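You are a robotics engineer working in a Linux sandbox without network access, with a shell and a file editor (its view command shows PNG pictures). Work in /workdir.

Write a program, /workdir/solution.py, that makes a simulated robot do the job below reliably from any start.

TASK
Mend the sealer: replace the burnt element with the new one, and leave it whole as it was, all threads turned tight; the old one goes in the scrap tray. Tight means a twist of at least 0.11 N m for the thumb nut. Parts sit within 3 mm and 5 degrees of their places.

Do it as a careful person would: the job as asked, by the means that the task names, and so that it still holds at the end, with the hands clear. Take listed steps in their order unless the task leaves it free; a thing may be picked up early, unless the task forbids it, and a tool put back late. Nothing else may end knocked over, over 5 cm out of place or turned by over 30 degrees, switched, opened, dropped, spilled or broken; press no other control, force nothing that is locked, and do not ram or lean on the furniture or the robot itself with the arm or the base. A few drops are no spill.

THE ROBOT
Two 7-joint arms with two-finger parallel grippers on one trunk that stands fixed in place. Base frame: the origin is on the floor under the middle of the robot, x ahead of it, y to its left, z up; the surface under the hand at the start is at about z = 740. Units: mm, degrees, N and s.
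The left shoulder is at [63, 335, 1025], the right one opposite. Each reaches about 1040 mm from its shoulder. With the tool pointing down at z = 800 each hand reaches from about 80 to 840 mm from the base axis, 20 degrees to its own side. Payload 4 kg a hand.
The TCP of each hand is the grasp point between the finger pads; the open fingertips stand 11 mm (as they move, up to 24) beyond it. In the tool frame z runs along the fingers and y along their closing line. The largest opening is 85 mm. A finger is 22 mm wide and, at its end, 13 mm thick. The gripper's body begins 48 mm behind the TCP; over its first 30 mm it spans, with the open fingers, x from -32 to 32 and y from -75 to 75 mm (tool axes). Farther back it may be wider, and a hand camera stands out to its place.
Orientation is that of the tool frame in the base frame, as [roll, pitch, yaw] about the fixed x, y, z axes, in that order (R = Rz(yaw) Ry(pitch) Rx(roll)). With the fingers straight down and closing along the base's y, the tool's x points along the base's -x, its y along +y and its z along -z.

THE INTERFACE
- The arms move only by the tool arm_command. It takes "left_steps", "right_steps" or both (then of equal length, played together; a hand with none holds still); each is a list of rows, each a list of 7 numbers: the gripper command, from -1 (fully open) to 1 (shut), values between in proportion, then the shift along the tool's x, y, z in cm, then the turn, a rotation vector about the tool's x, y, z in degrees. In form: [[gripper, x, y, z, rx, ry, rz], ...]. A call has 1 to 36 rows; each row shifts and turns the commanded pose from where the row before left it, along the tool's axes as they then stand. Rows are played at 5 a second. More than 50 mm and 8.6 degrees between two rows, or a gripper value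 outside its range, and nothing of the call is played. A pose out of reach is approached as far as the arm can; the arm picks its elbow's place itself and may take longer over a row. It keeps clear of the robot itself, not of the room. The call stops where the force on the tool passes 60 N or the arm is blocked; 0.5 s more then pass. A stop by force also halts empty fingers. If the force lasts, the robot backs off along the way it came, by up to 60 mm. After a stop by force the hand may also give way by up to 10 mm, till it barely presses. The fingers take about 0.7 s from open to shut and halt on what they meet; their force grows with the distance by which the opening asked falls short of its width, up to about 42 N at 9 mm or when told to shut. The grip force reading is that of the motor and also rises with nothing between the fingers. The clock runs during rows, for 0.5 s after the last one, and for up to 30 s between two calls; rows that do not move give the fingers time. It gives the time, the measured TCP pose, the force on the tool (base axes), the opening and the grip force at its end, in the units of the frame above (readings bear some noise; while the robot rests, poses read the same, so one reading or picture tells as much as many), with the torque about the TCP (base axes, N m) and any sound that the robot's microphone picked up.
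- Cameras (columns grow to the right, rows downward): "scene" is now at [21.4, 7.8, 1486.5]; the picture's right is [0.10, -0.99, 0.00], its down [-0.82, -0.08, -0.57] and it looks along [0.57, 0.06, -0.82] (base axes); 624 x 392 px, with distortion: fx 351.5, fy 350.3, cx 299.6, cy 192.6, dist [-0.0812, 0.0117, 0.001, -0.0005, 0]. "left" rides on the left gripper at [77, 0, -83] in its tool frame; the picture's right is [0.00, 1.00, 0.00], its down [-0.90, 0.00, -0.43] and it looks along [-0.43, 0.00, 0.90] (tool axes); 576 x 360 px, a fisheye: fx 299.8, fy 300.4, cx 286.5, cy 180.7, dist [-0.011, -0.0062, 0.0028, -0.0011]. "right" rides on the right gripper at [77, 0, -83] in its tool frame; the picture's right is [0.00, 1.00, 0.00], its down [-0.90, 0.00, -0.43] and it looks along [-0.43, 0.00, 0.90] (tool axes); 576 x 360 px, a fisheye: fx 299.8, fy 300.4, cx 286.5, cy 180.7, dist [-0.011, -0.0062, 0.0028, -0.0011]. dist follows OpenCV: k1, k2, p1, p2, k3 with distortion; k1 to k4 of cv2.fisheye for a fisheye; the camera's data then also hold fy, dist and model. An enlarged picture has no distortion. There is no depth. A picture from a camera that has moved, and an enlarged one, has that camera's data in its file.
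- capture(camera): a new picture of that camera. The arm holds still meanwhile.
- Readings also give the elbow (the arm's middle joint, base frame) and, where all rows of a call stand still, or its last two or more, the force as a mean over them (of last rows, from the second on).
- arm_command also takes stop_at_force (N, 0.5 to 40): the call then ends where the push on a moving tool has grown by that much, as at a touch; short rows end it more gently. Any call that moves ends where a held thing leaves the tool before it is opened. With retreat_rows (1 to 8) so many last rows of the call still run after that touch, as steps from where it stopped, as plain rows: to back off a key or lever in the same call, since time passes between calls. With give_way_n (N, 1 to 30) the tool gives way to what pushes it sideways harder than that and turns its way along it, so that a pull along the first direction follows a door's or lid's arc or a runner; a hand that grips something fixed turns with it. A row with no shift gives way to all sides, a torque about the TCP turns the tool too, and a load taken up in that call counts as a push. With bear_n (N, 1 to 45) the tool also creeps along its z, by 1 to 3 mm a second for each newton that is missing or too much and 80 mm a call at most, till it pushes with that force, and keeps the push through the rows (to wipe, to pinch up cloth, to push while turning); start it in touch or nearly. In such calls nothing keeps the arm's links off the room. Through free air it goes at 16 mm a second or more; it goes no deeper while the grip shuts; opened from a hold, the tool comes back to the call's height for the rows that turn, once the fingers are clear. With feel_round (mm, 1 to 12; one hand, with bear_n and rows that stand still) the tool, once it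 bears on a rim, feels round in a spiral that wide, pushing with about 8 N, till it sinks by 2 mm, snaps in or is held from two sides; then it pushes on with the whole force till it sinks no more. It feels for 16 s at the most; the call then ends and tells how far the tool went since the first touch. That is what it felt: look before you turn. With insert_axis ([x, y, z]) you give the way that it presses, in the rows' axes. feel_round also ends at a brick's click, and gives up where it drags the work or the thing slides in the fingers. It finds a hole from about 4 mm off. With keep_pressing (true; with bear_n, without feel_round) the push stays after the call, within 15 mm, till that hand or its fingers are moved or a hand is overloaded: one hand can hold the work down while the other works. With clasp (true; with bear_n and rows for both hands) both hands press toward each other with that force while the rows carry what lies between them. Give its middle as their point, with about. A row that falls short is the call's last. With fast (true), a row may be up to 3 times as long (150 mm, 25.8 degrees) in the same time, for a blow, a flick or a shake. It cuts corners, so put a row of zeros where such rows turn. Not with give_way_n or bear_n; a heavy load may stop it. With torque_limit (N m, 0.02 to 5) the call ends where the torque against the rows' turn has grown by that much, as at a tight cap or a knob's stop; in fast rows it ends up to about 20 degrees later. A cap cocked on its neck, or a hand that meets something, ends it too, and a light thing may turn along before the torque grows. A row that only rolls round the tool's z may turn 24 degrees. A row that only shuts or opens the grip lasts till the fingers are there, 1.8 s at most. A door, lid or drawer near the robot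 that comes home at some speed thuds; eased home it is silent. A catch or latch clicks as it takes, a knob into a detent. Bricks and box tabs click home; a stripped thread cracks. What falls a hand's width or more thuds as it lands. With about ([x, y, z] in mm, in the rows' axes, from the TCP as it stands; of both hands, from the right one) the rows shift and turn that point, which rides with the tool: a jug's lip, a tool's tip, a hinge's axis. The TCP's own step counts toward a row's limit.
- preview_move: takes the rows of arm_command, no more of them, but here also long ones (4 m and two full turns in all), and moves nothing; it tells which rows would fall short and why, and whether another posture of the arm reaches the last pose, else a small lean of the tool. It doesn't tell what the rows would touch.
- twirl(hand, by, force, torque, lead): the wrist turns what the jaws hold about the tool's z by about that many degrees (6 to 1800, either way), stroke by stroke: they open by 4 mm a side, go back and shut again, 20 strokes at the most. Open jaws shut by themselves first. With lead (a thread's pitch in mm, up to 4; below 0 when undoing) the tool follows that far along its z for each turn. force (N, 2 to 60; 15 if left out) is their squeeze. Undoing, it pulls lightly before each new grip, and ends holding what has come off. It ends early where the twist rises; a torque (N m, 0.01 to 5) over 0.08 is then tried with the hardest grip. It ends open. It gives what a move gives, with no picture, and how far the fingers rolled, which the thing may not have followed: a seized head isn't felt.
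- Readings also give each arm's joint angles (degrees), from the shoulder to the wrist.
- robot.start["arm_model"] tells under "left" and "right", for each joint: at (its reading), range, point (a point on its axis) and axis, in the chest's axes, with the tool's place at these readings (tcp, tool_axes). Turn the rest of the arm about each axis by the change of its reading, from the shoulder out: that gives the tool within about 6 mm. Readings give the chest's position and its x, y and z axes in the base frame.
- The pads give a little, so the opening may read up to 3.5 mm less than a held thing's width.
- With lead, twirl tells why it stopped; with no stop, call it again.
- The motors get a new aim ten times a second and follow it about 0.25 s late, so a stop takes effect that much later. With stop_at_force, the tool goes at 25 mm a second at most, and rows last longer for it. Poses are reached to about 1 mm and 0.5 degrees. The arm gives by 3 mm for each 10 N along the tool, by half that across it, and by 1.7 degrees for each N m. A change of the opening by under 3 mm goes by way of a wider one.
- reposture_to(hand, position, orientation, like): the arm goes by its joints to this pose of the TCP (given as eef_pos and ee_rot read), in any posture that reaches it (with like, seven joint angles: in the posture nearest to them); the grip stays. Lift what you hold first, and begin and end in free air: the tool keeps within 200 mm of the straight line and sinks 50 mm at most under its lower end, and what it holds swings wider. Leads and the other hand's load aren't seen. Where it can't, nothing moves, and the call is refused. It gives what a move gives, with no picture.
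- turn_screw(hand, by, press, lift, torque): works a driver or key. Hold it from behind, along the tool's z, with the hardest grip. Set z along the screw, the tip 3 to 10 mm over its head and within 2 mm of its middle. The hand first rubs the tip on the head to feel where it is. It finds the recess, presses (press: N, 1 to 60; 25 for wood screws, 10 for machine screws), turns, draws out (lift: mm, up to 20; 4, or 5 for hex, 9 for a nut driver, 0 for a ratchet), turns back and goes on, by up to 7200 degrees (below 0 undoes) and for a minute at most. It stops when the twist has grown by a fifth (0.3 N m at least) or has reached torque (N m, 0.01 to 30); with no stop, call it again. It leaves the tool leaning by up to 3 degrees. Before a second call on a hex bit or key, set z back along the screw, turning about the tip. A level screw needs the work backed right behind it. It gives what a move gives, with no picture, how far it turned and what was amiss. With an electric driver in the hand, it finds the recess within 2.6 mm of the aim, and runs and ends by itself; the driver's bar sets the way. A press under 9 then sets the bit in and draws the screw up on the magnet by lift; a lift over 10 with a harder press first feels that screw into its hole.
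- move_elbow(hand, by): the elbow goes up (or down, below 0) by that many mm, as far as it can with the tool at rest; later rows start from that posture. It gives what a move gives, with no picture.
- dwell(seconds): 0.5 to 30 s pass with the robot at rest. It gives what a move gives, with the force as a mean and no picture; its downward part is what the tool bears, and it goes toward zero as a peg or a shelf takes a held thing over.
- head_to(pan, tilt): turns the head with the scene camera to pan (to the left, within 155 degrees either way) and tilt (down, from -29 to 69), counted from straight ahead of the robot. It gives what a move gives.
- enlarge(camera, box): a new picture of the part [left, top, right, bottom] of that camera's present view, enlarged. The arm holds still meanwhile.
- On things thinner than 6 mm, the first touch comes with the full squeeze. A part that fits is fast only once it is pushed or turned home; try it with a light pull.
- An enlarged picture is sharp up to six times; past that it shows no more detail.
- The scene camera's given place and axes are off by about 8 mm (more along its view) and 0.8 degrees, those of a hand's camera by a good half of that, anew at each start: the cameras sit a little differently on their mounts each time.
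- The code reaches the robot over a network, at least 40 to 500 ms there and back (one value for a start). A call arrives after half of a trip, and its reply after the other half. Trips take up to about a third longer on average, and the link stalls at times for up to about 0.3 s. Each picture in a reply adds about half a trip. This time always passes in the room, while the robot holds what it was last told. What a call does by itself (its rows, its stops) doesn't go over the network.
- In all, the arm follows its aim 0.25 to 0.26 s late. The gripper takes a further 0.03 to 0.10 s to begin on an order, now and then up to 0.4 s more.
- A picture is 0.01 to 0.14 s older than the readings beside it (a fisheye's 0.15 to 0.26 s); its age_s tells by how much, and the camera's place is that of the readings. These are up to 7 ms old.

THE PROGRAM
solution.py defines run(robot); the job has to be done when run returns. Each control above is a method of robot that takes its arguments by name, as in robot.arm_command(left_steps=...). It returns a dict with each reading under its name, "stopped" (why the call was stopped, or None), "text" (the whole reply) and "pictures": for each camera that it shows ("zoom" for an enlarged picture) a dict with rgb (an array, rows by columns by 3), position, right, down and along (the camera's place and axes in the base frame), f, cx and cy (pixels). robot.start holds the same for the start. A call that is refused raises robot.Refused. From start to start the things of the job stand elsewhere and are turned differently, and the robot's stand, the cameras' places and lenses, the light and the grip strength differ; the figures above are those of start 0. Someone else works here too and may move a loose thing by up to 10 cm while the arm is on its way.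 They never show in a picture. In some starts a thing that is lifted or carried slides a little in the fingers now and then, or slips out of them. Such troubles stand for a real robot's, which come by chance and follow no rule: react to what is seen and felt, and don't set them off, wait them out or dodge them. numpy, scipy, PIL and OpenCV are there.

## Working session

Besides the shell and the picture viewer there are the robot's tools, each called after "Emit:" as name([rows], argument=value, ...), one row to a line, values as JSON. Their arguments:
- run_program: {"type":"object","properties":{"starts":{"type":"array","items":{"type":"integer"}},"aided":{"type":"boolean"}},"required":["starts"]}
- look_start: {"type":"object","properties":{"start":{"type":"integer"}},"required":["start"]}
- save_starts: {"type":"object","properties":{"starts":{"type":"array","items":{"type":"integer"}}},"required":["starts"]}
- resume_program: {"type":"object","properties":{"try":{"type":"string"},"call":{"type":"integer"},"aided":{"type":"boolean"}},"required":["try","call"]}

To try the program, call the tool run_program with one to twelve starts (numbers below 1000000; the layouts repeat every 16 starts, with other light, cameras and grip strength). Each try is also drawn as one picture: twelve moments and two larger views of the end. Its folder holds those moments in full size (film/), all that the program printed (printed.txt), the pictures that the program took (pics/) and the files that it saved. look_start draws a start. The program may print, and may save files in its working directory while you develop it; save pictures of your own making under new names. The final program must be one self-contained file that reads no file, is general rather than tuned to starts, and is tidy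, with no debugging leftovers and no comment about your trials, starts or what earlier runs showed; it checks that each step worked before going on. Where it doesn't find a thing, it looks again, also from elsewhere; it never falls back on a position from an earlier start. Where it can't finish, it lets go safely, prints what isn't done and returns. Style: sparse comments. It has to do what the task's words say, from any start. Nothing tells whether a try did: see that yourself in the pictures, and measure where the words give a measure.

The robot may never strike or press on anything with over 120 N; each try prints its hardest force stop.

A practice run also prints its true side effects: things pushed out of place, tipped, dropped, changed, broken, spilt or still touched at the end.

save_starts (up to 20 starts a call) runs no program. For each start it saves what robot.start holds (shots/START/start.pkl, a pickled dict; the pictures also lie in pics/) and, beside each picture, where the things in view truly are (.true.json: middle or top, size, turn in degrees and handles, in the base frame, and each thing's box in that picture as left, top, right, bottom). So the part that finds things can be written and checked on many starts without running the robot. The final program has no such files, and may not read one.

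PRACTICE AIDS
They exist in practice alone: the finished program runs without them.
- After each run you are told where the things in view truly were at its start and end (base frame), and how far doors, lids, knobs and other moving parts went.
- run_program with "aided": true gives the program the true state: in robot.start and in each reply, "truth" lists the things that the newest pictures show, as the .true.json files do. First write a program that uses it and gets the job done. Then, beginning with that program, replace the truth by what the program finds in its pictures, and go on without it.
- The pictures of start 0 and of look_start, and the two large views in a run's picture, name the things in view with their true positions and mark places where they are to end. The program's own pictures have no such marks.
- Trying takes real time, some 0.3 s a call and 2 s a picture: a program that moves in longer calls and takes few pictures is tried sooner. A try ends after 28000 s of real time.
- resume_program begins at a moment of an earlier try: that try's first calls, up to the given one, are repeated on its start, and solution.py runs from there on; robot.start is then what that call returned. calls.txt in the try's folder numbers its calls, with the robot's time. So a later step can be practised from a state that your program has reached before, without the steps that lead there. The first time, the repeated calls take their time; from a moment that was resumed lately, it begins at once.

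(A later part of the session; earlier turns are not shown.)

```bash
cd /workdir && cat src/40_hand.py src/50_job.py
```

```text
# ---------------------------------------------------------------- one arm

class Retry(Exception):
    """A step went wrong; it can be tried again."""


class GiveUp(Exception):
    """A step can't be done."""


class Hand:
    UPPER_ARM, FOREARM, WRIST, SHOULDER_HEIGHT = 421, 314, 309, 1025

    def __init__(self, robot, side):
        self.robot, self.side = robot, side
        self.outward = 1 if side == 'left' else -1
        self.shoulder = np.array([63.0, 335.0 * self.outward])
        self.read(robot.start)
        self.aim, self.opening = self.at, 85
        self.load, self.grip = None, None
        self.mount, self.tint, self.sealer, self.calibrated = np.eye(4), None, None, False
        self.lens = View(robot.start['pictures'][side], self.at, self.gap, self.mount)

    def read(self, reply):
        get = lambda name: reply[f'{self.side}_{name}']
        self.at = pose(get('eef_pos'), Rot.from_euler('xyz', get('ee_rot'), degrees=True).as_matrix())
        self.force = np.array(reply.get(f'{self.side}_mean force', get('force')), float)
        self.twist, self.gap, self.text = get('wrist_torque')[2], get('finger_gap'), reply['text']
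        self.joints = list(get('joint angles'))
        return reply

    def call(self, control, **arguments):
        try:
            return self.read(getattr(self.robot, control)(**arguments))
        except self.robot.Refused as refusal:
            self.aim = self.at
            raise Retry(f'the robot refused a move ({refusal})')

    def stretch(self, *poses):
        return max(norm(T[:2, 3] - self.shoulder) for T in poses)

    def split(self, T):
        """Place, yaw and tilt. The wrist can't turn the camera past the shoulder, so yaw counts on from there."""
        x, y, z, w = Rot.from_matrix((T @ DOWN)[:3, :3]).as_quat()
        bearing = heading(T[:2, 3] - self.shoulder)
        yaw = bearing + (2 * heading((w, z)) - bearing) % 360
        tilt = Rot.from_matrix((turn(z=-yaw) @ T @ DOWN)[:3, :3]).as_rotvec(degrees=True)
        return np.array([*T[:3, 3], yaw, *tilt[:2]])

    def allows(self, T):
        """Whether the pose is within reach, with the wrist neither at its stop nor bent over backwards."""
        wrist = (T @ shift(z=-self.WRIST))[:3, 3] - [*self.shoulder, self.SHOULDER_HEIGHT]
        far = norm(wrist)
        if not 250 < far < 724 or not 16 < self.split(T)[3] - heading(T[:2, 3] - self.shoulder) < 344:
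            return False
        corner = np.degrees(np.arccos((self.FOREARM ** 2 + far ** 2 - self.UPPER_ARM ** 2) / (2 * self.FOREARM * far)))
        forearm = turn(z=heading(wrist)) @ turn(y=between(wrist, UP) + corner)
        inward, aside, _ = T[:3, 2] @ forearm[:3, :3]
        return between(T[:3, 2], -UP) < 6 or inward > 0.2 - 0.5 * abs(aside)

    @property
    def contorted(self):
        return abs(self.joints[2]) > 60 or abs(self.joints[4]) > 50 or self.joints[5] < 0

    def straighten(self, goal):
        """Goes to the goal by the joints, into the usual posture with the elbow up."""
        bearing = heading(goal[:2, 3] - self.shoulder)
        usual = [-self.outward * bearing, 15, 0, 80, 0, 85, self.outward * (180 + bearing - self.split(goal)[3])]
        angles = Rot.from_matrix(goal[:3, :3]).as_euler('xyz', degrees=True)
        self.call('reposture_to', hand=self.side, position=goal[:3, 3].tolist(), orientation=angles.tolist(),
                  like=[float(a) for a in usual])
        self.aim = self.at

    def steps(self, start, goal, step, swing=7.5):
        a, b = self.split(start), self.split(goal)
        count = max(1, int(np.ceil(max(norm(b[:3] - a[:3]) / step, norm(b[3:] - a[3:]) / swing))))
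        return [shift(*c[:3]) @ turn(z=c[3]) @ turn(*c[4:]) @ DOWN for c in np.linspace(a, b, count + 1)[1:]]

    def row(self, start, end):
        change = inv(start) @ end
        spin = Rot.from_matrix(change[:3, :3]).as_rotvec(degrees=True)
        return [round(float(v), 5) for v in (1 - 2 * self.opening / 85, *change[:3, 3] / 10, *spin)]

    def reaches(self, way):
        poses = [self.aim]
        for goal in way:
            poses += self.steps(poses[-1], goal, 150, 45)
        rows = [self.row(a, b) for a, b in zip(poses, poses[1:])]
        try:
            return 'fall short' not in self.robot.preview_move(**{f'{self.side}_steps': rows})['text']
        except self.robot.Refused:
            return False

    def move(self, *legs, step=40, **how):
        """Plays the legs: a pose to go to, a finger opening, or None for a pause. True if a set limit stopped it."""
        rows = []
        for leg in legs:
            poses = [self.aim]
            if np.ndim(leg) == 2:
                change = inv(self.aim) @ leg
                roll = self.split(self.aim)[3] - self.split(leg)[3]
                if norm(change[:3, 3]) < 4 and change[2, 2] > 0.9997 and abs(roll) > 8:
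                    count = int(np.ceil(abs(roll) / 23))
                    poses += [self.aim @ turn(z=roll * (k + 1) / count) for k in range(count)]
                poses += self.steps(poses[-1], leg, step)
            else:
                self.opening = self.opening if leg is None else min(float(leg), 85)
                poses.append(self.aim)
            rows += [self.row(a, b) for a, b in zip(poses, poses[1:])]
            self.aim = poses[-1]
        return any(self.play(rows[k:k + 36], how) for k in range(0, len(rows), 36))

    def play(self, rows, how):
        stopped = self.call('arm_command', **{f'{self.side}_steps': rows}, **how)['stopped']
        short = 'out of reach' in self.text
        if stopped or short:
            give = self.at[:3, :3].T @ self.force * [0.15, 0.15, 0.3]
            self.aim = self.at @ shift(*-give * (norm(self.force) > 2.5))
            self.opening = 85 * (1 - rows[-1][0]) / 2
        if self.load and self.gap < 1.5:
            part, self.load = self.load, None
            part.pose, part.sure, part.lost = self.at @ self.grip, False, True
            raise Retry(f'the {part.name} slipped out')
        if short or (stopped and not how):
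            raise Retry('the arm was stopped' if stopped else 'a pose was out of reach')
        return bool(stopped)

    def feel(self, force, radius):
        """Feels round until the load sinks onto its post, and then eases off."""
        self.move(*[None] * 5, bear_n=force, feel_round=radius)
        for _ in range(6):
            self.aim = self.at
            if abs(self.force[2]) > 1.5:
                self.move(raised(self.aim, 0.45 * self.force[2]), None, None)
        self.aim = self.at

    def settle(self, goal, step=15, tolerance=0.5):
        """Goes to the goal and corrects the aim until the measured pose agrees."""
        for _ in range(7):
            self.move(goal, None, step=step)
            error = inv(goal) @ self.at
            spin = Rot.from_matrix(error[:3, :3]).as_rotvec(degrees=True)
            if norm(error[:3, 3] * [1, 1, 0.6]) < tolerance and norm(spin) < 0.7 * tolerance:
                break
            self.aim = goal @ nudge(0.5 * np.r_[error[:3, 3], spin])
        self.aim = goal if norm(error[:3, 3]) < tolerance else self.aim

    def look(self, points=None):
        """A picture of the whole view, or enlarged round the points."""
        if points is None:
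            picture = self.robot.capture(camera=self.side)['pictures'][self.side]
        else:
            self.lens.tool, self.lens.mount = self.at, self.mount
            pixels = self.lens.pixels(points)
            low = np.clip(pixels.min(0) - 8, 0, self.lens.size - 60)
            high = np.clip(pixels.max(0) + 8, low + 60, self.lens.size)
            picture = self.robot.enlarge(camera=self.side, box=[int(v) for v in (*low, *high)])['pictures']['zoom']
        view = View(picture, self.at, self.gap, self.mount, self.tint)
        self.tint = view.tint
        return view


# ---------------------------------------------------------------- the job

class Part:
    def __init__(self, name, kind, seat=None):
        self.name, self.kind, self.seat = name, kind, seat
        self.pose = None
        self.sure = False  # the pose was measured from close by
        self.lost = False  # the pose is only where it was last held


def vantage(target, yaw, where, lean=0):
    """The tool pose from which the target lies at `where` in the tool's frame."""
    return shift(*target) @ down(yaw, lean) @ shift(*-np.array(where, float))


def around(T, kind, margin):
    box = grid(*zip(kind.outline.min(0) - margin, kind.outline.max(0) + margin), step=60)
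    return apply(T, box)


def upright(T, limit=12):
    return between(T[:3, 2], UP) < limit


def lying(T):
    return abs(T[2, 2]) < 0.7


class Workbench:
    """Knows where things are, and moves the hands among them."""

    ROOM_CORNER, ROOM_CELL = np.array([-400.0, -480.0]), 3.0

    def __init__(self, robot):
        self.hands = [Hand(robot, 'right'), Hand(robot, 'left')]
        self.hand = self.hands[0]
        self.clips = [Part('cover clip', CLIP, seat) for seat in CLIP_SEATS]
        self.nuts = [Part('thumb nut', NUT, seat) for seat in NUT_SEATS]
        self.cover = Part('cover', COVER, COVER_SEAT)
        self.old, self.new = Part('burnt element', OLD, ELEMENT_SEAT), Part('new element', NEW, ELEMENT_SEAT)
        self.tray = Part('scrap tray', TRAY)
        self.parts = [*self.clips, *self.nuts, self.cover, self.old, self.new, self.tray]
        self.room, self.attempt, self.switched = None, 0, None

    @property
    def sealer(self):
        return self.hand.sealer

    @property
    def other(self):
        return self.hands[self.hand is self.hands[0]]

    def seat(self, part):
        return self.sealer @ part.seat

    def obstacles(self, but=None, strict=False):
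        solids = moved(self.sealer, [TABLE] + HOUSING + BEHIND * strict)
        for part in self.parts:
            if part.pose is not None and not part.lost and part is not but and part is not self.hand.load:
                solids += moved(part.pose, part.kind.solids)
        return solids

    def room_at(self, points):
        """How much bare table there is round each point."""
        cells = np.round((apply(inv(self.sealer), points)[:, :2] - self.ROOM_CORNER) / self.ROOM_CELL).astype(int)
        return self.room[tuple(np.clip(cells, 0, np.array(self.room.shape) - 1).T)]

    def clear(self, T, opening, part=None, strict=True):
        """Whether the hand fits there; if strict, it also keeps off whatever isn't bare table."""
        points = apply(T, hand_points(opening))
        if not self.hand.allows(T) or distance(self.obstacles(part, strict), points).min() < 0.3:
            return False
        low = points[points[:, 2] < self.sealer[2, 3] + 30]
        if not strict or self.room is None or not len(low):
            return True
        if part is not None and part is not self.hand.load:
            level = np.c_[low[:, :2], np.full(len(low), part.pose[2, 3])]
            low = low[distance(moved(part.pose, part.kind.solids), level) > 22]
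        return bool((self.room_at(low) > 3).all())

    def routes(self, goal, opening, strict):
        """Clear ways to the goal: straight, or across at some height, or by the front of the sealer."""
        hand, start = self.hand, self.hand.aim
        points = hand_points(opening)
        if hand.load:
            points = np.vstack([points, apply(hand.grip, hand.load.kind.outline[::2])])
        solids = self.obstacles(strict=strict)
        padded = solids + moved(raised(self.sealer, 22), [TABLE])

        def free(a, b, solids, margin):
            return all(distance(solids, apply(T, points)).min() > margin for T in [a] + hand.steps(a, b, 18, 12))

        if free(start, goal, padded, 8):
            yield [start, goal]
        front = apply(self.sealer, (-170, 0, 0))
        for detour in (False, True):
            for height in min(start[2, 3], goal[2, 3]) + np.array([0, 12, 25, 40, 60, 85, 115, 150, 200]):
                a, b = raised(start, height - start[2, 3]), raised(goal, height - goal[2, 3])
                way = [a, placed(a, (*front[:2], height)), placed(b, (*front[:2], height)), b] if detour else [a, b]
                if all(free(p, q, padded, 8) for p, q in zip(way, way[1:])) and free(b, goal, solids, 0) \
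                        and (height >= start[2, 3] or free(start, a, solids, 0)):
                    yield way + [goal]
                    break

    def travel(self, goal, opening=None, then=(), strict=True):
        """Goes to the goal if it, and the poses meant to follow, can be reached. True if so."""
        hand = self.hand
        opening = hand.opening if opening is None or hand.load else opening
        gap = round(hand.gap) if hand.load else round(opening)
        if not all(hand.allows(T) for T in then) or not self.clear(goal, gap, strict=False):
            return False
        for way in self.routes(goal, gap, strict):
            if hand.reaches(way + list(then)):
                way = [b for a, b in zip([hand.aim] + way, way[:1] + way[1:]) if b is way[0] or not np.allclose(a, b)]
                fingers = [opening] if opening != hand.opening else []
                hand.move(way[0], *fingers, *way[1:], None, None, step=22 if hand.load else 40)
                return True
        return False

    def yaws(self, along=None):
        """Yaws to try: square to the sealer, or along the given heading, first; least wrist travel first."""
        hand = self.hand
        base = heading(self.sealer[:3, 0]) if along is None else along
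        now = hand.split(hand.aim)[3]
        travel = lambda a: abs(hand.split(placed(down(base + a), hand.aim[:3, 3]))[3] - now)
        first = sorted((0, 90, 180, 270) if along is None else (0, 180), key=travel)
        first = first[self.attempt % len(first):] + first[:self.attempt % len(first)]
        return [base + a for a in first + sorted(set(range(0, 360, 30)) - set(first), key=travel)]

    def overlook(self):
        hand = self.hand
        goals = [self.sealer @ placed(down(yaw), (-205, 10 * hand.outward, height))
                 for height in (320, 280, 240) for yaw in (0, 30, -30)]
        if not any(self.travel(goal, 85) for goal in goals):
            places = goals[3][:3, 3], (*hand.aim[:2, 3], goals[6][2, 3])
            if not any(self.travel(placed(hand.aim, place)) for place in places):
                raise Retry('no way to a view of the table')
            hand.straighten(goals[0])
        elif hand.contorted:
            with contextlib.suppress(Retry):
                hand.straighten(hand.aim)

    def retire(self, hand):
        hand.move(placed(down(140 * hand.outward), (190, 500 * hand.outward, 1130)))

    def use(self, *poses):
        """Changes hands if the poses are a stretch for this one and nearer to the other, or if this one has failed."""
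        mine, theirs = self.hand.stretch(*poses), self.other.stretch(*poses)
        better = mine > 625 and theirs < mine - 25
        stuck = self.attempt in (3, 6) and self.switched != self.attempt and theirs < 680
        if self.other.calibrated and not self.hand.load and (better or stuck):
            self.change_hands()
            self.switched = self.attempt

    def change_hands(self):
        self.overlook()
        self.retire(self.hand)
        self.hand = self.other
        self.overlook()

    # ---- finding things

    def find_sealer(self):
        self.retire(self.hands[1])
        ground = moved(shift(z=TABLE_HEIGHT), [TABLE])
        for place in ((380, -100), (380, 100), (380, -250), (250, -100)):
            self.hand.move(placed(down(heading(place - self.hand.shoulder) - 35), (*place, 1120)), None)
            for T, score in sightings(self.hand.look(), SEALER, ground, 72)[:1]:
                if score > 0.4:
                    for hand in self.hands:
                        hand.sealer = T
                    self.assume_seated()
                    return
        raise Retry('the sealer was not found')

    def assume_seated(self):
        for part in (*self.clips, *self.nuts, self.cover, self.old):
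            part.pose, part.sure = self.seat(part), True

    def calibrate(self):
        """Finds the sealer's exact pose and the camera's true place on the hand from views all round."""
        hand, views, poses = self.hand, [], []
        far = hand.stretch(self.sealer)
        nearer = shift(*(hand.shoulder - self.sealer[:2, 3]) * np.clip(far - 640, 0, 80) / far)
        for yaw, lean in ((0, -12), (90, 0), (180, 22), (270, 0), (0, 12))[::-hand.outward]:
            for more, share, height in ((m, s, h) for h in (125, 105) for s in (1, 0.4) for m in (0, 30, -30)):
                goal = nearer @ self.sealer @ vantage((-12, 0, 70), yaw + more, (-5, 0, height + 4 * self.attempt), lean * share)
                if self.travel(goal, 85):
                    view = hand.look(apply(self.sealer, grid((-60, 30), (-130, 130), (60, 90), step=90)))
                    T = match_colours([view], SEALER, self.sealer, (10, 10, 8, 0, 0, 2))[0]
                    T, quality = match_edges([view], SEALER, T, (5, 5, 5, 1, 1, 2), reaches=(4, 3, 2, 1, 0.5))
                    if quality > 0.4:
                        views.append(view)
                        poses.append(T)
                    break
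        if len(views) < 4:
            raise Retry('too few good views of the sealer')
        A = np.vstack([np.c_[np.eye(3), -view.tool[:3, :3]] for view in views] + [np.c_[np.zeros((3, 3)), 0.1 * np.eye(3)]])
        fit = np.linalg.lstsq(A, np.r_[np.ravel([T[:3, 3] for T in poses]), 0, 0, 0], rcond=None)[0]
        for view in views:
            view.mount = shift(*fit[3:]) @ hand.mount
        T = shift(*fit[:3]) @ turn(z=heading(sum(T[:3, 0] for T in poses)))
        T, quality = match_edges(views, SEALER, T, (5, 5, 5, 0, 0, 2), reaches=(4, 3, 2, 1.2, 0.7, 0.4, 0.4),
                                 mount_freedom=(4, 4, 4, 0.6, 0.6, 0.6))
        hand.sealer = T
        if quality < 0.5:
            raise Retry('the views of the sealer do not agree')
        hand.mount, hand.calibrated = views[0].mount, True
        self.assume_seated()

    def survey(self):
        """Looks over the table: where the tray is, and where there is room."""
        self.overlook()
        view = self.hand.look()
        cells = np.stack(np.indices((180, 320)), -1) * self.ROOM_CELL + self.ROOM_CORNER
        bare = view.sample(view.mask(('table',)).astype(np.uint8), apply(self.sealer, np.dstack([cells, 0 * cells[..., 0]])))
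        bare = cv2.morphologyEx(bare.astype(np.uint8), cv2.MORPH_CLOSE, np.ones((3, 3), np.uint8))
        self.room = cv2.distanceTransform(np.pad(bare, 1), cv2.DIST_L2, 5)[1:-1, 1:-1] * self.ROOM_CELL
        self.spot_tray(view)
        return view

    def spot_tray(self, view):
        for T, score in sightings(view, TRAY, moved(self.sealer, [TABLE]), 12)[:1]:
            if score > 0.5:
                self.tray.pose = placed(T, (*T[:2, 3], self.sealer[2, 3] + 12))
                return True
        return False

    def find_tray(self):
        if not any(self.spot_tray(view) for view in self.lookouts(self.sealer @ shift(x=-150))):
            raise Retry('the scrap tray was not found')

    def lookouts(self, near):
        """Wide views: from the front, from all round the given place, then further along the table."""
        yield self.survey()
        ground = (*near[:2, 3], self.sealer[2, 3])
        places = [(ground, yaw) for yaw in (90, 180, 270, 0)]
        places += [(apply(self.sealer, (x, y, 0)), yaw) for x, y, yaw in
                   ((-110, -260, 90), (40, -60, 90), (40, 60, 270), (-110, 260, 270), (-200, 0, 180))]
        for target, yaw in places:
            self.use(shift(*target))
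            goals = (vantage(target, heading(self.sealer[:3, 0]) + yaw + more, (10, 0, height))
                     for height in (220, 180, 270) for more in (0, 35, -35))
            if any(self.travel(goal, 85) for goal in goals):
                yield self.hand.look()

    def guesses(self, part):
        if part.pose is not None and not part.lost:
            yield part.pose
        near = self.sealer @ shift(x=-150) if part.pose is None else part.pose
        part.lost, tried = True, []
        for view in self.lookouts(near):
            found = sightings(view, part.kind, self.obstacles(part), 8)
            for T, score in sorted(found, key=lambda f: apart(f[0], near) / 1500 - f[1])[:5]:
                if score > 0.4 and apart(T, near) < 450 and not self.is_twin(part, T) \
                        and sum(apart(T, before) < 15 for before in tried) < 2:
                    tried.append(T)
                    yield T

    def is_twin(self, part, T):
        return any(other is not part and other.kind is part.kind and not other.lost and apart(other.pose, T) < 13
                   for other in self.parts)

    def inspect(self, part, guess):
        """Two close views of what is at the guess; the part's pose, if it is the part."""
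        hand, kind, place = self.hand, part.kind, guess[:3, 3]
        ahead, height, opening = (14, 62, 36) if kind.small else (-12, 122, 85)
        others = self.obstacles(part)

        def in_sight(T):
            sight = np.linspace(place + 6 * UP, (T @ CAMERA)[:3, 3], 30)[3:]
            return distance(others, sight).min() > 3

        for strict, more in ((True, 0), (True, 45), (False, 20), (False, 90)):
            for yaw in self.yaws(None if kind.small else heading(guess[:3, 1])):
                pair = [vantage(place, yaw, (ahead, side, height + more)) for side in (-33, 33)]
                pair.sort(key=lambda T: apart(T, hand.aim))
                if all(in_sight(T) and self.clear(T @ shift(z=9), opening, strict=strict) for T in pair) \
                        and self.travel(pair[0], opening, pair[1:], strict):
                    points = around(shift(*place), kind, 13) if kind.small else around(guess, kind, 12)
                    views = [hand.look(points)]
                    hand.move(pair[1], None, None, step=25)
                    views.append(hand.look(points))
                    return recognise(views, kind, guess, others)
        return None

    def locate(self, part):
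        if part.sure:
            return
        for guess in self.guesses(part):
            self.use(guess)
            T = self.inspect(part, guess)
            if T is not None and not self.is_twin(part, T):
                part.pose, part.sure, part.lost = T, True, False
                return
        raise Retry(f'the {part.name} was not found')

    def offset(self, part, T):
        """How far the part is aside of the pose T and above it."""
        return apart(part.pose, T), part.pose[2, 3] - T[2, 3]

    def seated(self, part):
        aside, above = self.offset(part, self.seat(part))
        if part.kind.small:
            return aside < 2.5 and abs(above) < 2 and upright(part.pose, 5)
        skew = between(part.pose[:3, 1], self.sealer[:3, 1])
        skew = min(skew, 180 - skew) if part.kind is NEW else skew
        return aside < 2.5 and abs(above) < 2 and skew < 1.5 and upright(part.pose, 5)

    def on_post(self, part):
        """Whether a nut or clip is on its stud or pin, however loosely."""
        aside, above = self.offset(part, self.seat(part))
        return part.kind.small and aside < 2.5 and -3 < above < 11 and upright(part.pose)
```

```bash
cd /workdir && cat src/60_steps.py
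```

```text
class Job(Workbench):
    HOVER = 38
    TIGHT = 0.11
    PITCH = 0.8

    # ---- taking hold

    def grasps(self, part, usual=False):
        """Tool poses that hold the part; `usual` keeps to those from which it can be fitted."""
        kind, T = part.kind, part.pose
        if not kind.small:
            first = 0 if kind is COVER else 26
            return self.crosswise(part, (first,) if usual else (first, -20, 50, -50))
        yaws = self.yaws(heading(T[:3, 2]))[:2] if lying(T) else self.yaws()
        leans = (0,) if usual else (0, 15, -15, 30, -30)
        square = [placed(down(yaw, lean), T[:3, 3]) for lean in leans for yaw in yaws]
        by_the_ends = [placed(down(yaw + 90, lean), T[:3, 3]) for lean in leans for yaw in yaws] if lying(T) else []
        return [grasp @ shift(z=kind.depth - TIP) for grasp in square + by_the_ends]

    def crosswise(self, part, offsets):
        """Grasps from above across a long part, so far from its middle: square to it, or else plumb and higher."""
        kind, T = part.kind, part.pose
        level = shift(*T[:3, 3]) @ turn(z=heading(T[:3, 1]))
        sloped = level @ turn(y=between(T[:3, 1], UP) - 90)
        across = T[:3, 0] if abs(T[2, 0]) < abs(T[2, 2]) else T[:3, 2]
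        square = swung(sloped, sloped[:3, 1], across * np.sign(across @ sloped[:3, 1]))
        ends = sorted((0, 180), key=lambda a: between((level @ down(a))[:3, 0], -self.sealer[:3, 1]))
        grasps = []
        for frame, depth in ((square, kind.depth), (sloped, kind.depth), (sloped, kind.depth - 1.5)):
            body = apply(inv(frame) @ T, kind.outline)
            sides = body[body[:, 2] > -kind.depth - 1.2, 1]
            middle = frame @ shift(y=(sides.min() + sides.max()) / 2)
            grasps += [middle @ down(a) @ shift(x=x, z=depth - TIP) for x in offsets for a in ends]
        return grasps

    def tipping_grasps(self, T):
        """Leaning grasps from which a nut or clip can be tipped towards upright."""
        yaws = [heading(-T[:3, 2])] if lying(T) else self.yaws()
        place = T[:3, 3] + 1.5 * T[:3, 2] * [1, 1, 0]
        place[2] = max(place[2], self.sealer[2, 3] + 8.3)
        return [placed(down(yaw, lean), place) @ shift(z=depth - TIP)
                for lean, depth in ((-32, 0), (-20, 1.5), (-8, 3)) for yaw in yaws]

    def pick(self, part, grasps, anyhow=True):
        """Shuts the fingers on the part by the first grasp that has room. False if none has."""
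        for strict, spare in ((True, 16), (False, 16), (False, 7))[:3 if anyhow else 1]:
            for grasp in grasps:
                body = apply(inv(grasp) @ part.pose, part.kind.outline)
                opening = round(2 * np.abs(body[body[:, 2] < TIP + 1.2, 1]).max() + spare)
                hover = grasp @ shift(z=-self.HOVER)
                if all(self.clear(grasp @ shift(z=-d), opening + 6 * strict, part, strict) for d in (0, 12, 25)) \
                        and self.travel(hover, opening, [grasp], strict):
                    self.seize(part, grasp)
                    return True
        return False

    def seize(self, part, grasp):
        hand, kind = self.hand, part.kind
        part.sure = False
        view = hand.look(around(part.pose, kind, 8))
        others, freedom = self.obstacles(part), (2, 2, 0, 0, 0, 0 if kind.small else 1)
        seen, quality = max((match_edges([view], kind, T, freedom, grasp, others)
                             for T in (part.pose, slide([view], kind, part.pose, others, (4, 4, 0)))), key=lambda fit: fit[1])
        if quality < 0.3 or apart(seen, part.pose) > 5 or shape_score([view], kind, seen) < 0.25:
            raise Retry(f'the {part.name} is not where it was')
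        grasp, part.pose = seen @ inv(part.pose) @ grasp, seen
        hand.settle(grasp @ shift(z=-22), tolerance=1)
        deepest = grasp @ shift(z=5.5 * (kind in (OLD, NEW)))
        if hand.move(deepest, step=4, stop_at_force=4):
            depth = (inv(grasp) @ hand.at)[2, 3]
            if depth < -1.5:
                raise Retry(f'the fingers met something near the {part.name}')
            deepest = grasp @ shift(z=depth - 0.6)
        hand.settle(deepest, step=4, tolerance=0.6)
        hand.move(0, None)
        if hand.gap < 1.5:
            raise Retry(f'the fingers missed the {part.name}')
        hand.grip = inv(hand.at) @ part.pose
        hand.grip[1, 3] = (inv(grasp) @ part.pose)[1, 3]

    def lift(self, part):
        hand = self.hand
        hand.load = part
        if hand.move(raised(hand.aim, 22), step=4, stop_at_force=25):
            hand.load = None
            raise Retry(f'the {part.name} is stuck')

    def check_grip(self):
        """Looks at the held part. A long one's grip is measured anew; a small one that slid has to be set down."""
        hand, kind = self.hand, self.hand.load.kind
        T = hand.at @ hand.grip
        points = around(T, kind, 5)
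        view = hand.look(points[apply(inv(hand.at), points)[:, 0] > -25])
        if kind.small:
            across = hand.at @ turn(y=-37)
            fits = [match_edges([view], kind, shift(*across[:3, 0] * d) @ T, (2, 0, 0, 0, 0, 0), across, reaches=(1, 0.6, 0.4))
                    for d in np.arange(-6, 6.1, 1.5)]
            slide = lambda fit: norm(fit[0][:3, 3] - T[:3, 3])
            if slide(max(fits, key=lambda fit: fit[1] - 0.02 * slide(fit))) > 1.5 + 0.5 * self.attempt:
                raise Retry(f'the {hand.load.name} slid in the fingers')
            return
        starts = [T, match_colours([view], kind, T, (0, 6, 3, 6, 0, 0))[0]]
        starts += [T @ shift(y=y) @ turn(x=a) for y in (-4, 0, 4) for a in (-5, 0, 5) if y or a]
        fits = [match_edges([view], kind, start, (3, 0.3, 3, 2, 3, 0.2), hand.at) for start in starts]
        T, quality = max(fits, key=lambda fit: fit[1])
        if quality < 0.3:
            raise Retry(f'the {hand.load.name} sits badly in the fingers')
        hand.grip = inv(hand.at) @ T

    # ---- letting go

    def let_go(self):
        hand = self.hand
        if hand.load:
            hand.load.pose, hand.load = hand.at @ hand.grip, None
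        hand.move(hand.gap + 12, None, hand.aim @ shift(z=-30), step=10)

    def lower(self, goal):
        """Sets the held part down by touch."""
        hand = self.hand
        if not hand.move(raised(goal, 12), step=5, stop_at_force=3):
            hand.move(raised(goal, -7), step=2.5, stop_at_force=3)
        if hand.at[2, 3] > goal[2, 3] + 13:
            raise Retry(f'something is in the way under the {hand.load.name}')
        self.let_go()

    def home(self, part):
        """Near where the part is best set down."""
        return self.sealer @ (shift(-50, -265) if part.kind is COVER else shift(-108, part.seat[1, 3]))

    def put_down(self, tip=False):
        """Sets the held part on bare table; or tips it so far that it falls the rest of a quarter turn."""
        hand, part = self.hand, self.hand.load
        kind, S = part.kind, self.sealer
        rest = plumb(hand.at) @ turn(y=58) @ hand.grip if tip else levelled(plumb(hand.at) @ hand.grip, kind)
        rest = placed(rest, (0, 0, 0))
        if between(hand.aim[:3, 2], -UP) > 40:
            self.travel(plumb(hand.aim))
        height = -apply(rest, kind.outline)[:, 2].min()
        spots = np.c_[grid((-330, 20), (-400, 400), step=10), np.full(36 * 81, height)]
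        spots = apply(S, spots)
        spots = spots[norm(spots[:, :2] - hand.shoulder, axis=1) < 660]
        spots = spots[np.argsort(norm(spots - (self.home(part) @ shift(y=25 * self.attempt))[:3, 3], axis=1))]
        if kind.small:
            now = heading((rest @ inv(hand.grip))[:3, 1]) - 90
            turns = [yaw - now for yaw in self.yaws()[:4]]
        else:
            turns = sorted((heading(S[:3, a]) - heading(rest[:3, 1]) + b for a in (1, 0) for b in (0, 180)),
                           key=lambda a: abs((a + 180) % 360 - 180))
        tipping = kind.small and not tip and not upright(rest)
        for need in (34, 24):
            budget = 12
            for spot in spots[self.room_at(spots) > need]:
                for T in (shift(*spot) @ turn(z=a) @ rest for a in turns):
                    goal = T @ inv(hand.grip)
                    if budget and (self.room_at(apply(T, kind.outline)) > need - 16).all() \
                            and distance(self.obstacles(strict=True)[1:], apply(T, kind.outline)).min() > need - 16 \
                            and self.clear(raised(goal, 7), round(hand.gap + 20), part):
                        then = [g for g in self.tipping_grasps(T)[:2] if self.clear(g, 46, part)][:1] if tipping else []
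                        if tipping and not then:
                            continue
                        if self.travel(raised(goal, 36), then=[goal] + then):
                            return self.lower(goal)
                        budget -= 1
        raise Retry(f'no room to set the {part.name} down')

    # ---- threads

    def stroke(self, nut):
        """The two ends of the widest turn that the hand can make on the nut's stud, loosening from first to last."""
        place, base = self.seat(nut)[:3, 3], heading(self.sealer[:3, 0])
        for span in (90, 66, 42):
            for middle in (90, 102, 78, 270, 114, 66, 258, 282):
                poses = [placed(down(base + middle + a), place) @ shift(z=NUT.depth - TIP)
                         for a in np.linspace(-span / 2, span / 2, 5)]
                if all(self.clear(T, 28, nut) for T in poses):
                    return poses[0], poses[-1], span
        raise Retry('no room to turn the nut')

    def held_by_thread(self):
        return self.hand.force[2] < -2.5

    def unscrew(self, nut):
        hand = self.hand
        first, last, span = self.stroke(nut)
        rise = nut.pose[2, 3] - self.seat(nut)[2, 3]
        if not self.pick(nut, [raised(first, rise)]):
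            raise Retry('no way to the nut')
        first, back = hand.aim, []
        for _ in range(3200 // span):
            last = raised(first @ turn(z=-span), self.PITCH * span / 360)
            hand.move(*back, last, raised(last, 3), None, None)
            if not self.held_by_thread():
                hand.move(raised(last, 6), None, None)
                if not self.held_by_thread():
                    return
            first = last @ turn(z=span)
            back = [last, None, 28, first, 0]
        raise Retry('the nut does not come off')

    def start_thread(self, span):
        """Presses the held nut on its stud and turns it until a light pull shows that it has caught."""
        hand, centred = self.hand, self.hand.aim
        for attempt in range(4):
            if attempt % 2:
                hand.feel(8, 3)
            start, turned = hand.aim, hand.aim @ turn(z=span)
            hand.move(raised(start, -4.5), None, raised(turned, -4.5), raised(turned, 5), None, None)
            if self.held_by_thread():
                hand.move(turned)
                return
            hand.move(raised(centred, 5))
            hand.move(raised(centred, -5), step=1.2, stop_at_force=3)
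        raise Retry('the nut does not catch the thread')

    def wring(self, start, span):
        """Turns the nut slowly with the hardest grip; the greatest twist that it held for two steps on end."""
        hand, twists = self.hand, [0]
        hand.move(0, None)
        for angle in range(6, span + 1, 6):
            hand.move(start @ turn(z=angle), None)
            twists.append(hand.twist)
            if np.mean(twists[-2:]) > 1.9 * self.TIGHT:
                break
        return np.convolve(twists, [0.5, 0.5]).max()

    def tighten(self, start, span):
        """Runs the nut down with a light grip, which slips before it can do harm, and then wrings it tight.

        The fingers slip at a twist not far over the one asked for, so the margins of several strokes are summed.
        """
        hand, resists, margin = self.hand, False, 0
        for stroke in range(4000 // span):
            hand.move(None, 28, start)
            if resists or not stroke:
                hand.settle(start, step=4)
                start = hand.aim
            if resists:
                margin += max(0, self.wring(start, span) - 1.25 * self.TIGHT)
                if margin > 0.65 * self.TIGHT:
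                    return
                resists = margin > 0 or stroke * span > 2300
            else:
                hand.move(15.5)
                resists = hand.move(start @ turn(z=span), torque_limit=0.08) or stroke * span > 2300
        raise Retry('the nut does not come tight')

    # ---- steps: each looks at how things stand, does what is missing, and checks the result

    def parked(self, part):
        low = apply(part.pose, part.kind.outline)[:, 2].min() - self.sealer[2, 3]
        return upright(part.pose, 6) and low < 2.8

    def move_aside(self, part):
        """Takes the part to bare table; one that has fallen over is turned towards upright on the way."""
        self.use(part.pose, self.home(part))
        self.survey()
        tip = False
        if part.kind is NUT and self.on_post(part):
            self.unscrew(part)
        elif part.kind.small and part.pose[2, 2] < 0.7 and self.pick(part, self.tipping_grasps(part.pose), False):
            tip = True
        elif not self.pick(part, self.grasps(part)):
            raise Retry(f'no way to take hold of the {part.name}')
        self.lift(part)
        self.put_down(tip)
        self.locate(part)

    def turn_over(self, part):
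        """Passes a long part from one hand to the other, so that its top comes up."""
        self.use(part.pose)
        giver, taker = self.hand, self.other
        if not taker.calibrated:
            raise GiveUp(f'the {part.name} lies the wrong way up')
        self.survey()
        top = levelled(part.pose, part.kind)[:3, 2]
        if not self.pick(part, [T for T in self.crosswise(part, (30,)) if T[:3, 1] @ top * taker.outward < 0.5]):
            return self.move_aside(part)
        self.lift(part)
        offer = self.sealer @ shift(-150, 0, 140) @ turn(x=taker.outward * between(top, UP) / 2) @ down(180) @ shift(z=-TIP)
        if not (self.travel(plumb(offer)) and self.travel(offer)):
            raise Retry(f'no way to hand the {part.name} over')
        self.check_grip()
        part.pose = taker.sealer @ inv(giver.sealer) @ giver.at @ giver.grip
        grasp = max((part.pose @ down(a) @ shift(x=-30, z=part.kind.depth - TIP) for a in (90, 270)), key=lambda T: T[0, 0])
        self.hand = taker
        try:
            if not (self.travel(shift(y=140 * taker.outward, z=30) @ plumb(grasp)) and self.pick(part, [grasp])):
                raise Retry(f'the other hand does not reach the {part.name}')
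            taker.load, giver.load = part, None
        finally:
            self.hand, empty = (taker, giver) if taker.load else (giver, taker)
            if apart(empty.at, self.hand.at) < 250:
                away = empty.aim @ shift(z=-60)
                aside = shift(y=80 * empty.outward, z=30) @ plumb(away)
                empty.move(70, None, away, aside, raised(aside, 120), step=20)
                self.retire(empty)
        self.put_down()
        self.locate(part)

    def park(self, part):
        self.locate(part)
        for _ in range(5):
            if self.parked(part):
                return
            if part.kind.small or part.pose[2, 2] > 0.7:
                self.move_aside(part)
            else:
                self.turn_over(part)
        if not self.parked(part):
            raise Retry(f'the {part.name} does not stand on the table')

    def fetch(self, part, yaws=None):
        """Carries the part to just above its seat. Returns the part's pose there."""
        if not upright(part.pose, 20):
            self.park(part)
        self.use(part.pose, self.seat(part))
        hand, seat = self.hand, self.seat(part)
        if not self.pick(part, self.grasps(part, usual=True)):
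            self.move_aside(part)
            raise Retry(f'the {part.name} had to be moved first')
        self.lift(part)
        if part.kind.small:
            hand.grip = shift(*hand.grip[:3, 3]) @ DOWN
            goals = [placed(turn(z=yaw), seat[:3, 3]) for yaw in (yaws or self.yaws)()]
        else:
            goals = sorted((seat, seat @ turn(z=180))[:1 + (part.kind is NEW)],
                           key=lambda T: between(T[:3, 1], part.pose[:3, 1]))
        for goal in goals:
            tool = goal @ inv(hand.grip)
            if self.clear(tool, round(part.kind.width + 12)) and self.travel(raised(tool, 21), then=[tool]):
                self.check_grip()
                return goal
        raise Retry(f'no way to bring the {part.name} to its place')

    def in_tray(self, part):
        x, y, z = np.abs(apply(inv(self.tray.pose) @ part.pose, part.kind.outline)).max(0)
        return x < 44 and y < 134 and z < 14

    def over_tray(self):
        """Carries the load to the tray, following it if it has been moved. Returns the tool's pose for letting go."""
        hand, tray = self.hand, self.tray
        for _ in range(3):
            rest = levelled(plumb(hand.at) @ hand.grip, OLD)
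            skew = (heading(tray.pose[:3, 1]) - heading(rest[:3, 1]) + 90) % 180 - 90
            goals = [placed(turn(z=skew + a) @ rest, tray.pose[:3, 3] - 6 * UP) @ inv(hand.grip) for a in (0, 180)]
            goal = next((T for T in goals if self.travel(raised(T @ shift(x=40), 80), then=[T])), None)
            if goal is None:
                break
            view = hand.look()
            view.hidden |= view.silhouette(moved(hand.at @ hand.grip, OLD.solids))
            T, score = match_colours([view], TRAY, tray.pose, (40, 40, 0, 0, 0, 8))
            if score < 0.2 or (apart(T, tray.pose) < 12 and between(T[:3, 1], tray.pose[:3, 1]) < 8):
                return goal
            tray.pose = T
        raise Retry('no way to the scrap tray')

    def scrap(self, part):
        self.locate(part)
        self.find_tray()
        if self.in_tray(part):
            return
        self.use(part.pose, self.tray.pose)
        if not self.pick(part, self.grasps(part)):
            raise Retry(f'no way to take hold of the {part.name}')
        self.lift(part)
        goal = self.over_tray()
        self.hand.move(raised(goal, 55), step=15)
        self.lower(goal)
        self.find_tray()
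        self.locate(part)
        if not self.in_tray(part):
            raise Retry(f'the {part.name} is not in the tray')

    def lay_on(self, part):
        """Puts the element over its studs or the cover over its pins."""
        self.locate(part)
        if self.seated(part):
            return
        goal, hand = self.fetch(part), self.hand
        for x, y in ((0, 0), (0, 0), (1.3, 0), (-1.3, 0), (0, 1.3), (0, -1.3)):
            tool = goal @ shift(x, y) @ inv(hand.grip)
            hand.settle(raised(tool, 19))
            hand.move(raised(tool, -3), step=1.2, stop_at_force=4)
            if hand.at[2, 3] < tool[2, 3] + 3.5:
                self.let_go()
                self.locate(part)
                break
            hand.move(raised(tool, 21), None, step=4)
            self.check_grip()
        if hand.load or not self.seated(part):
            raise Retry(f'the {part.name} is not seated')

    def screw_on(self, nut):
        self.locate(nut)
        if self.on_post(nut):
            self.use(nut.pose)
            _, start, span = self.stroke(nut)
            if not self.pick(nut, [raised(start, nut.pose[2, 3] - self.seat(nut)[2, 3])]):
                raise Retry('no way to the nut')
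            self.hand.load = nut
        else:
            goal = self.fetch(nut, lambda: [self.hand.split(self.stroke(nut)[1])[3]])
            _, start, span = self.stroke(nut)
            tool = goal @ inv(self.hand.grip)
            self.hand.settle(raised(tool, 15))
            self.hand.move(raised(tool, -2), step=1.2, stop_at_force=3)
        self.start_thread(span)
        self.hand.load, nut.pose = None, self.seat(nut)
        self.tighten(raised(start, 0.8), span)
        self.let_go()
        self.locate(nut)
        if not self.seated(nut):
            raise Retry('the nut is not down on the element')

    def press_on(self, clip):
        self.locate(clip)
        if self.on_post(clip):
            self.use(clip.pose)
            if not self.pick(clip, self.grasps(clip, usual=True)):
                raise Retry('no way to the clip')
            self.hand.load = clip
            tool = raised(self.hand.aim, self.seat(clip)[2, 3] - clip.pose[2, 3])
        else:
            tool = self.fetch(clip) @ inv(self.hand.grip)
            self.hand.settle(raised(tool, 18))
        hand = self.hand
        hand.move(raised(tool, -6), step=1.2, stop_at_force=12)
        if 'snap' not in hand.text:
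            hand.feel(18, 2)
        if hand.at[2, 3] > tool[2, 3] + 4:
            raise Retry('the clip does not go on its pin')
        self.let_go()
        self.locate(clip)
        if not self.seated(clip):
            raise Retry('the clip is not home')

    def check_whole(self):
        self.use(self.sealer)
        for yaw in self.yaws():
            if self.travel(vantage(apply(self.sealer, (-12, 0, 70)), yaw, (-5, 0, 125)), 85):
                view = self.hand.look(apply(self.sealer, grid((-60, 30), (-130, 130), (60, 90), step=90)))
                if match_edges([view], SEALER, self.sealer, (1, 1, 1, 0, 0, 0.3))[1] > 0.35:
                    return
        raise Retry('the sealer does not look whole')

    # ---- the whole

    def recover(self):
        """Gets the hand empty and clear after a step went wrong."""
        hand = self.hand
        for _ in range(3):
            with contextlib.suppress(Retry):
                if hand.load:
                    hand.move(raised(hand.at, 22), step=4, stop_at_force=20)
                    self.put_down()
                elif hand.gap > 1.5 and hand.opening < hand.gap - 1.5:
                    self.let_go()
                else:
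                    hand.move(hand.at @ shift(z=-20), step=8)
                break
            self.attempt += 1
        with contextlib.suppress(Retry):
            if hand.load:
                hand.move(plumb(hand.aim), raised(plumb(hand.aim), -200), step=5, stop_at_force=3)
                self.let_go()
            if self.sealer is not None:
                self.overlook()

    def persist(self, step, *parts, attempts=8):
        self.switched = None
        for attempt in range(attempts):
            self.attempt = attempt
            try:
                return step(*parts)
            except Retry as trouble:
                reason = str(trouble)
                self.recover()
                for part in parts:
                    part.sure = False
        raise GiveUp(reason)

    def prepare(self):
        self.persist(self.find_sealer)
        for hand in self.hands:
            with contextlib.suppress(GiveUp):
                self.persist(self.calibrate, attempts=4)
            if hand is self.hands[0] or not hand.calibrated:
                self.persist(self.change_hands)
        if not self.hand.calibrated:
            raise GiveUp('the sealer could not be measured')
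        self.persist(self.locate, self.new)

    def withdraw(self):
        try:
            if self.sealer is not None:
                self.overlook()
            self.retire(self.hand)
        except Retry as trouble:
            print('The hand could not be drawn back:', trouble)

    def mend(self):
        each = lambda text, step, pair: [(text, step, part) for part in pair]
        steps = [('find the sealer and the new element', self.prepare),
                 *each('take off a clip', self.park, self.clips[::-1]),
                 ('take off the cover', self.park, self.cover),
                 *each('take off a nut', self.park, self.nuts),
                 ('put the burnt element in the tray', self.scrap, self.old),
                 ('lay in the new element', self.lay_on, self.new),
                 *each('tighten a nut', self.screw_on, self.nuts[::-1]),
                 ('put on the cover', self.lay_on, self.cover),
                 *each('press on a clip', self.press_on, self.clips),
                 ('check the sealer', self.check_whole)]
        for k, (_, *step) in enumerate(steps):
            try:
                self.persist(*step)
            except GiveUp as trouble:
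                print(f'Stopped: {trouble}. Not done: {"; ".join(text for text, *_ in steps[k:])}.')
                break
        else:
            print('The sealer is mended.')
        self.withdraw()


def run(robot):
    Job(robot).mend()
```

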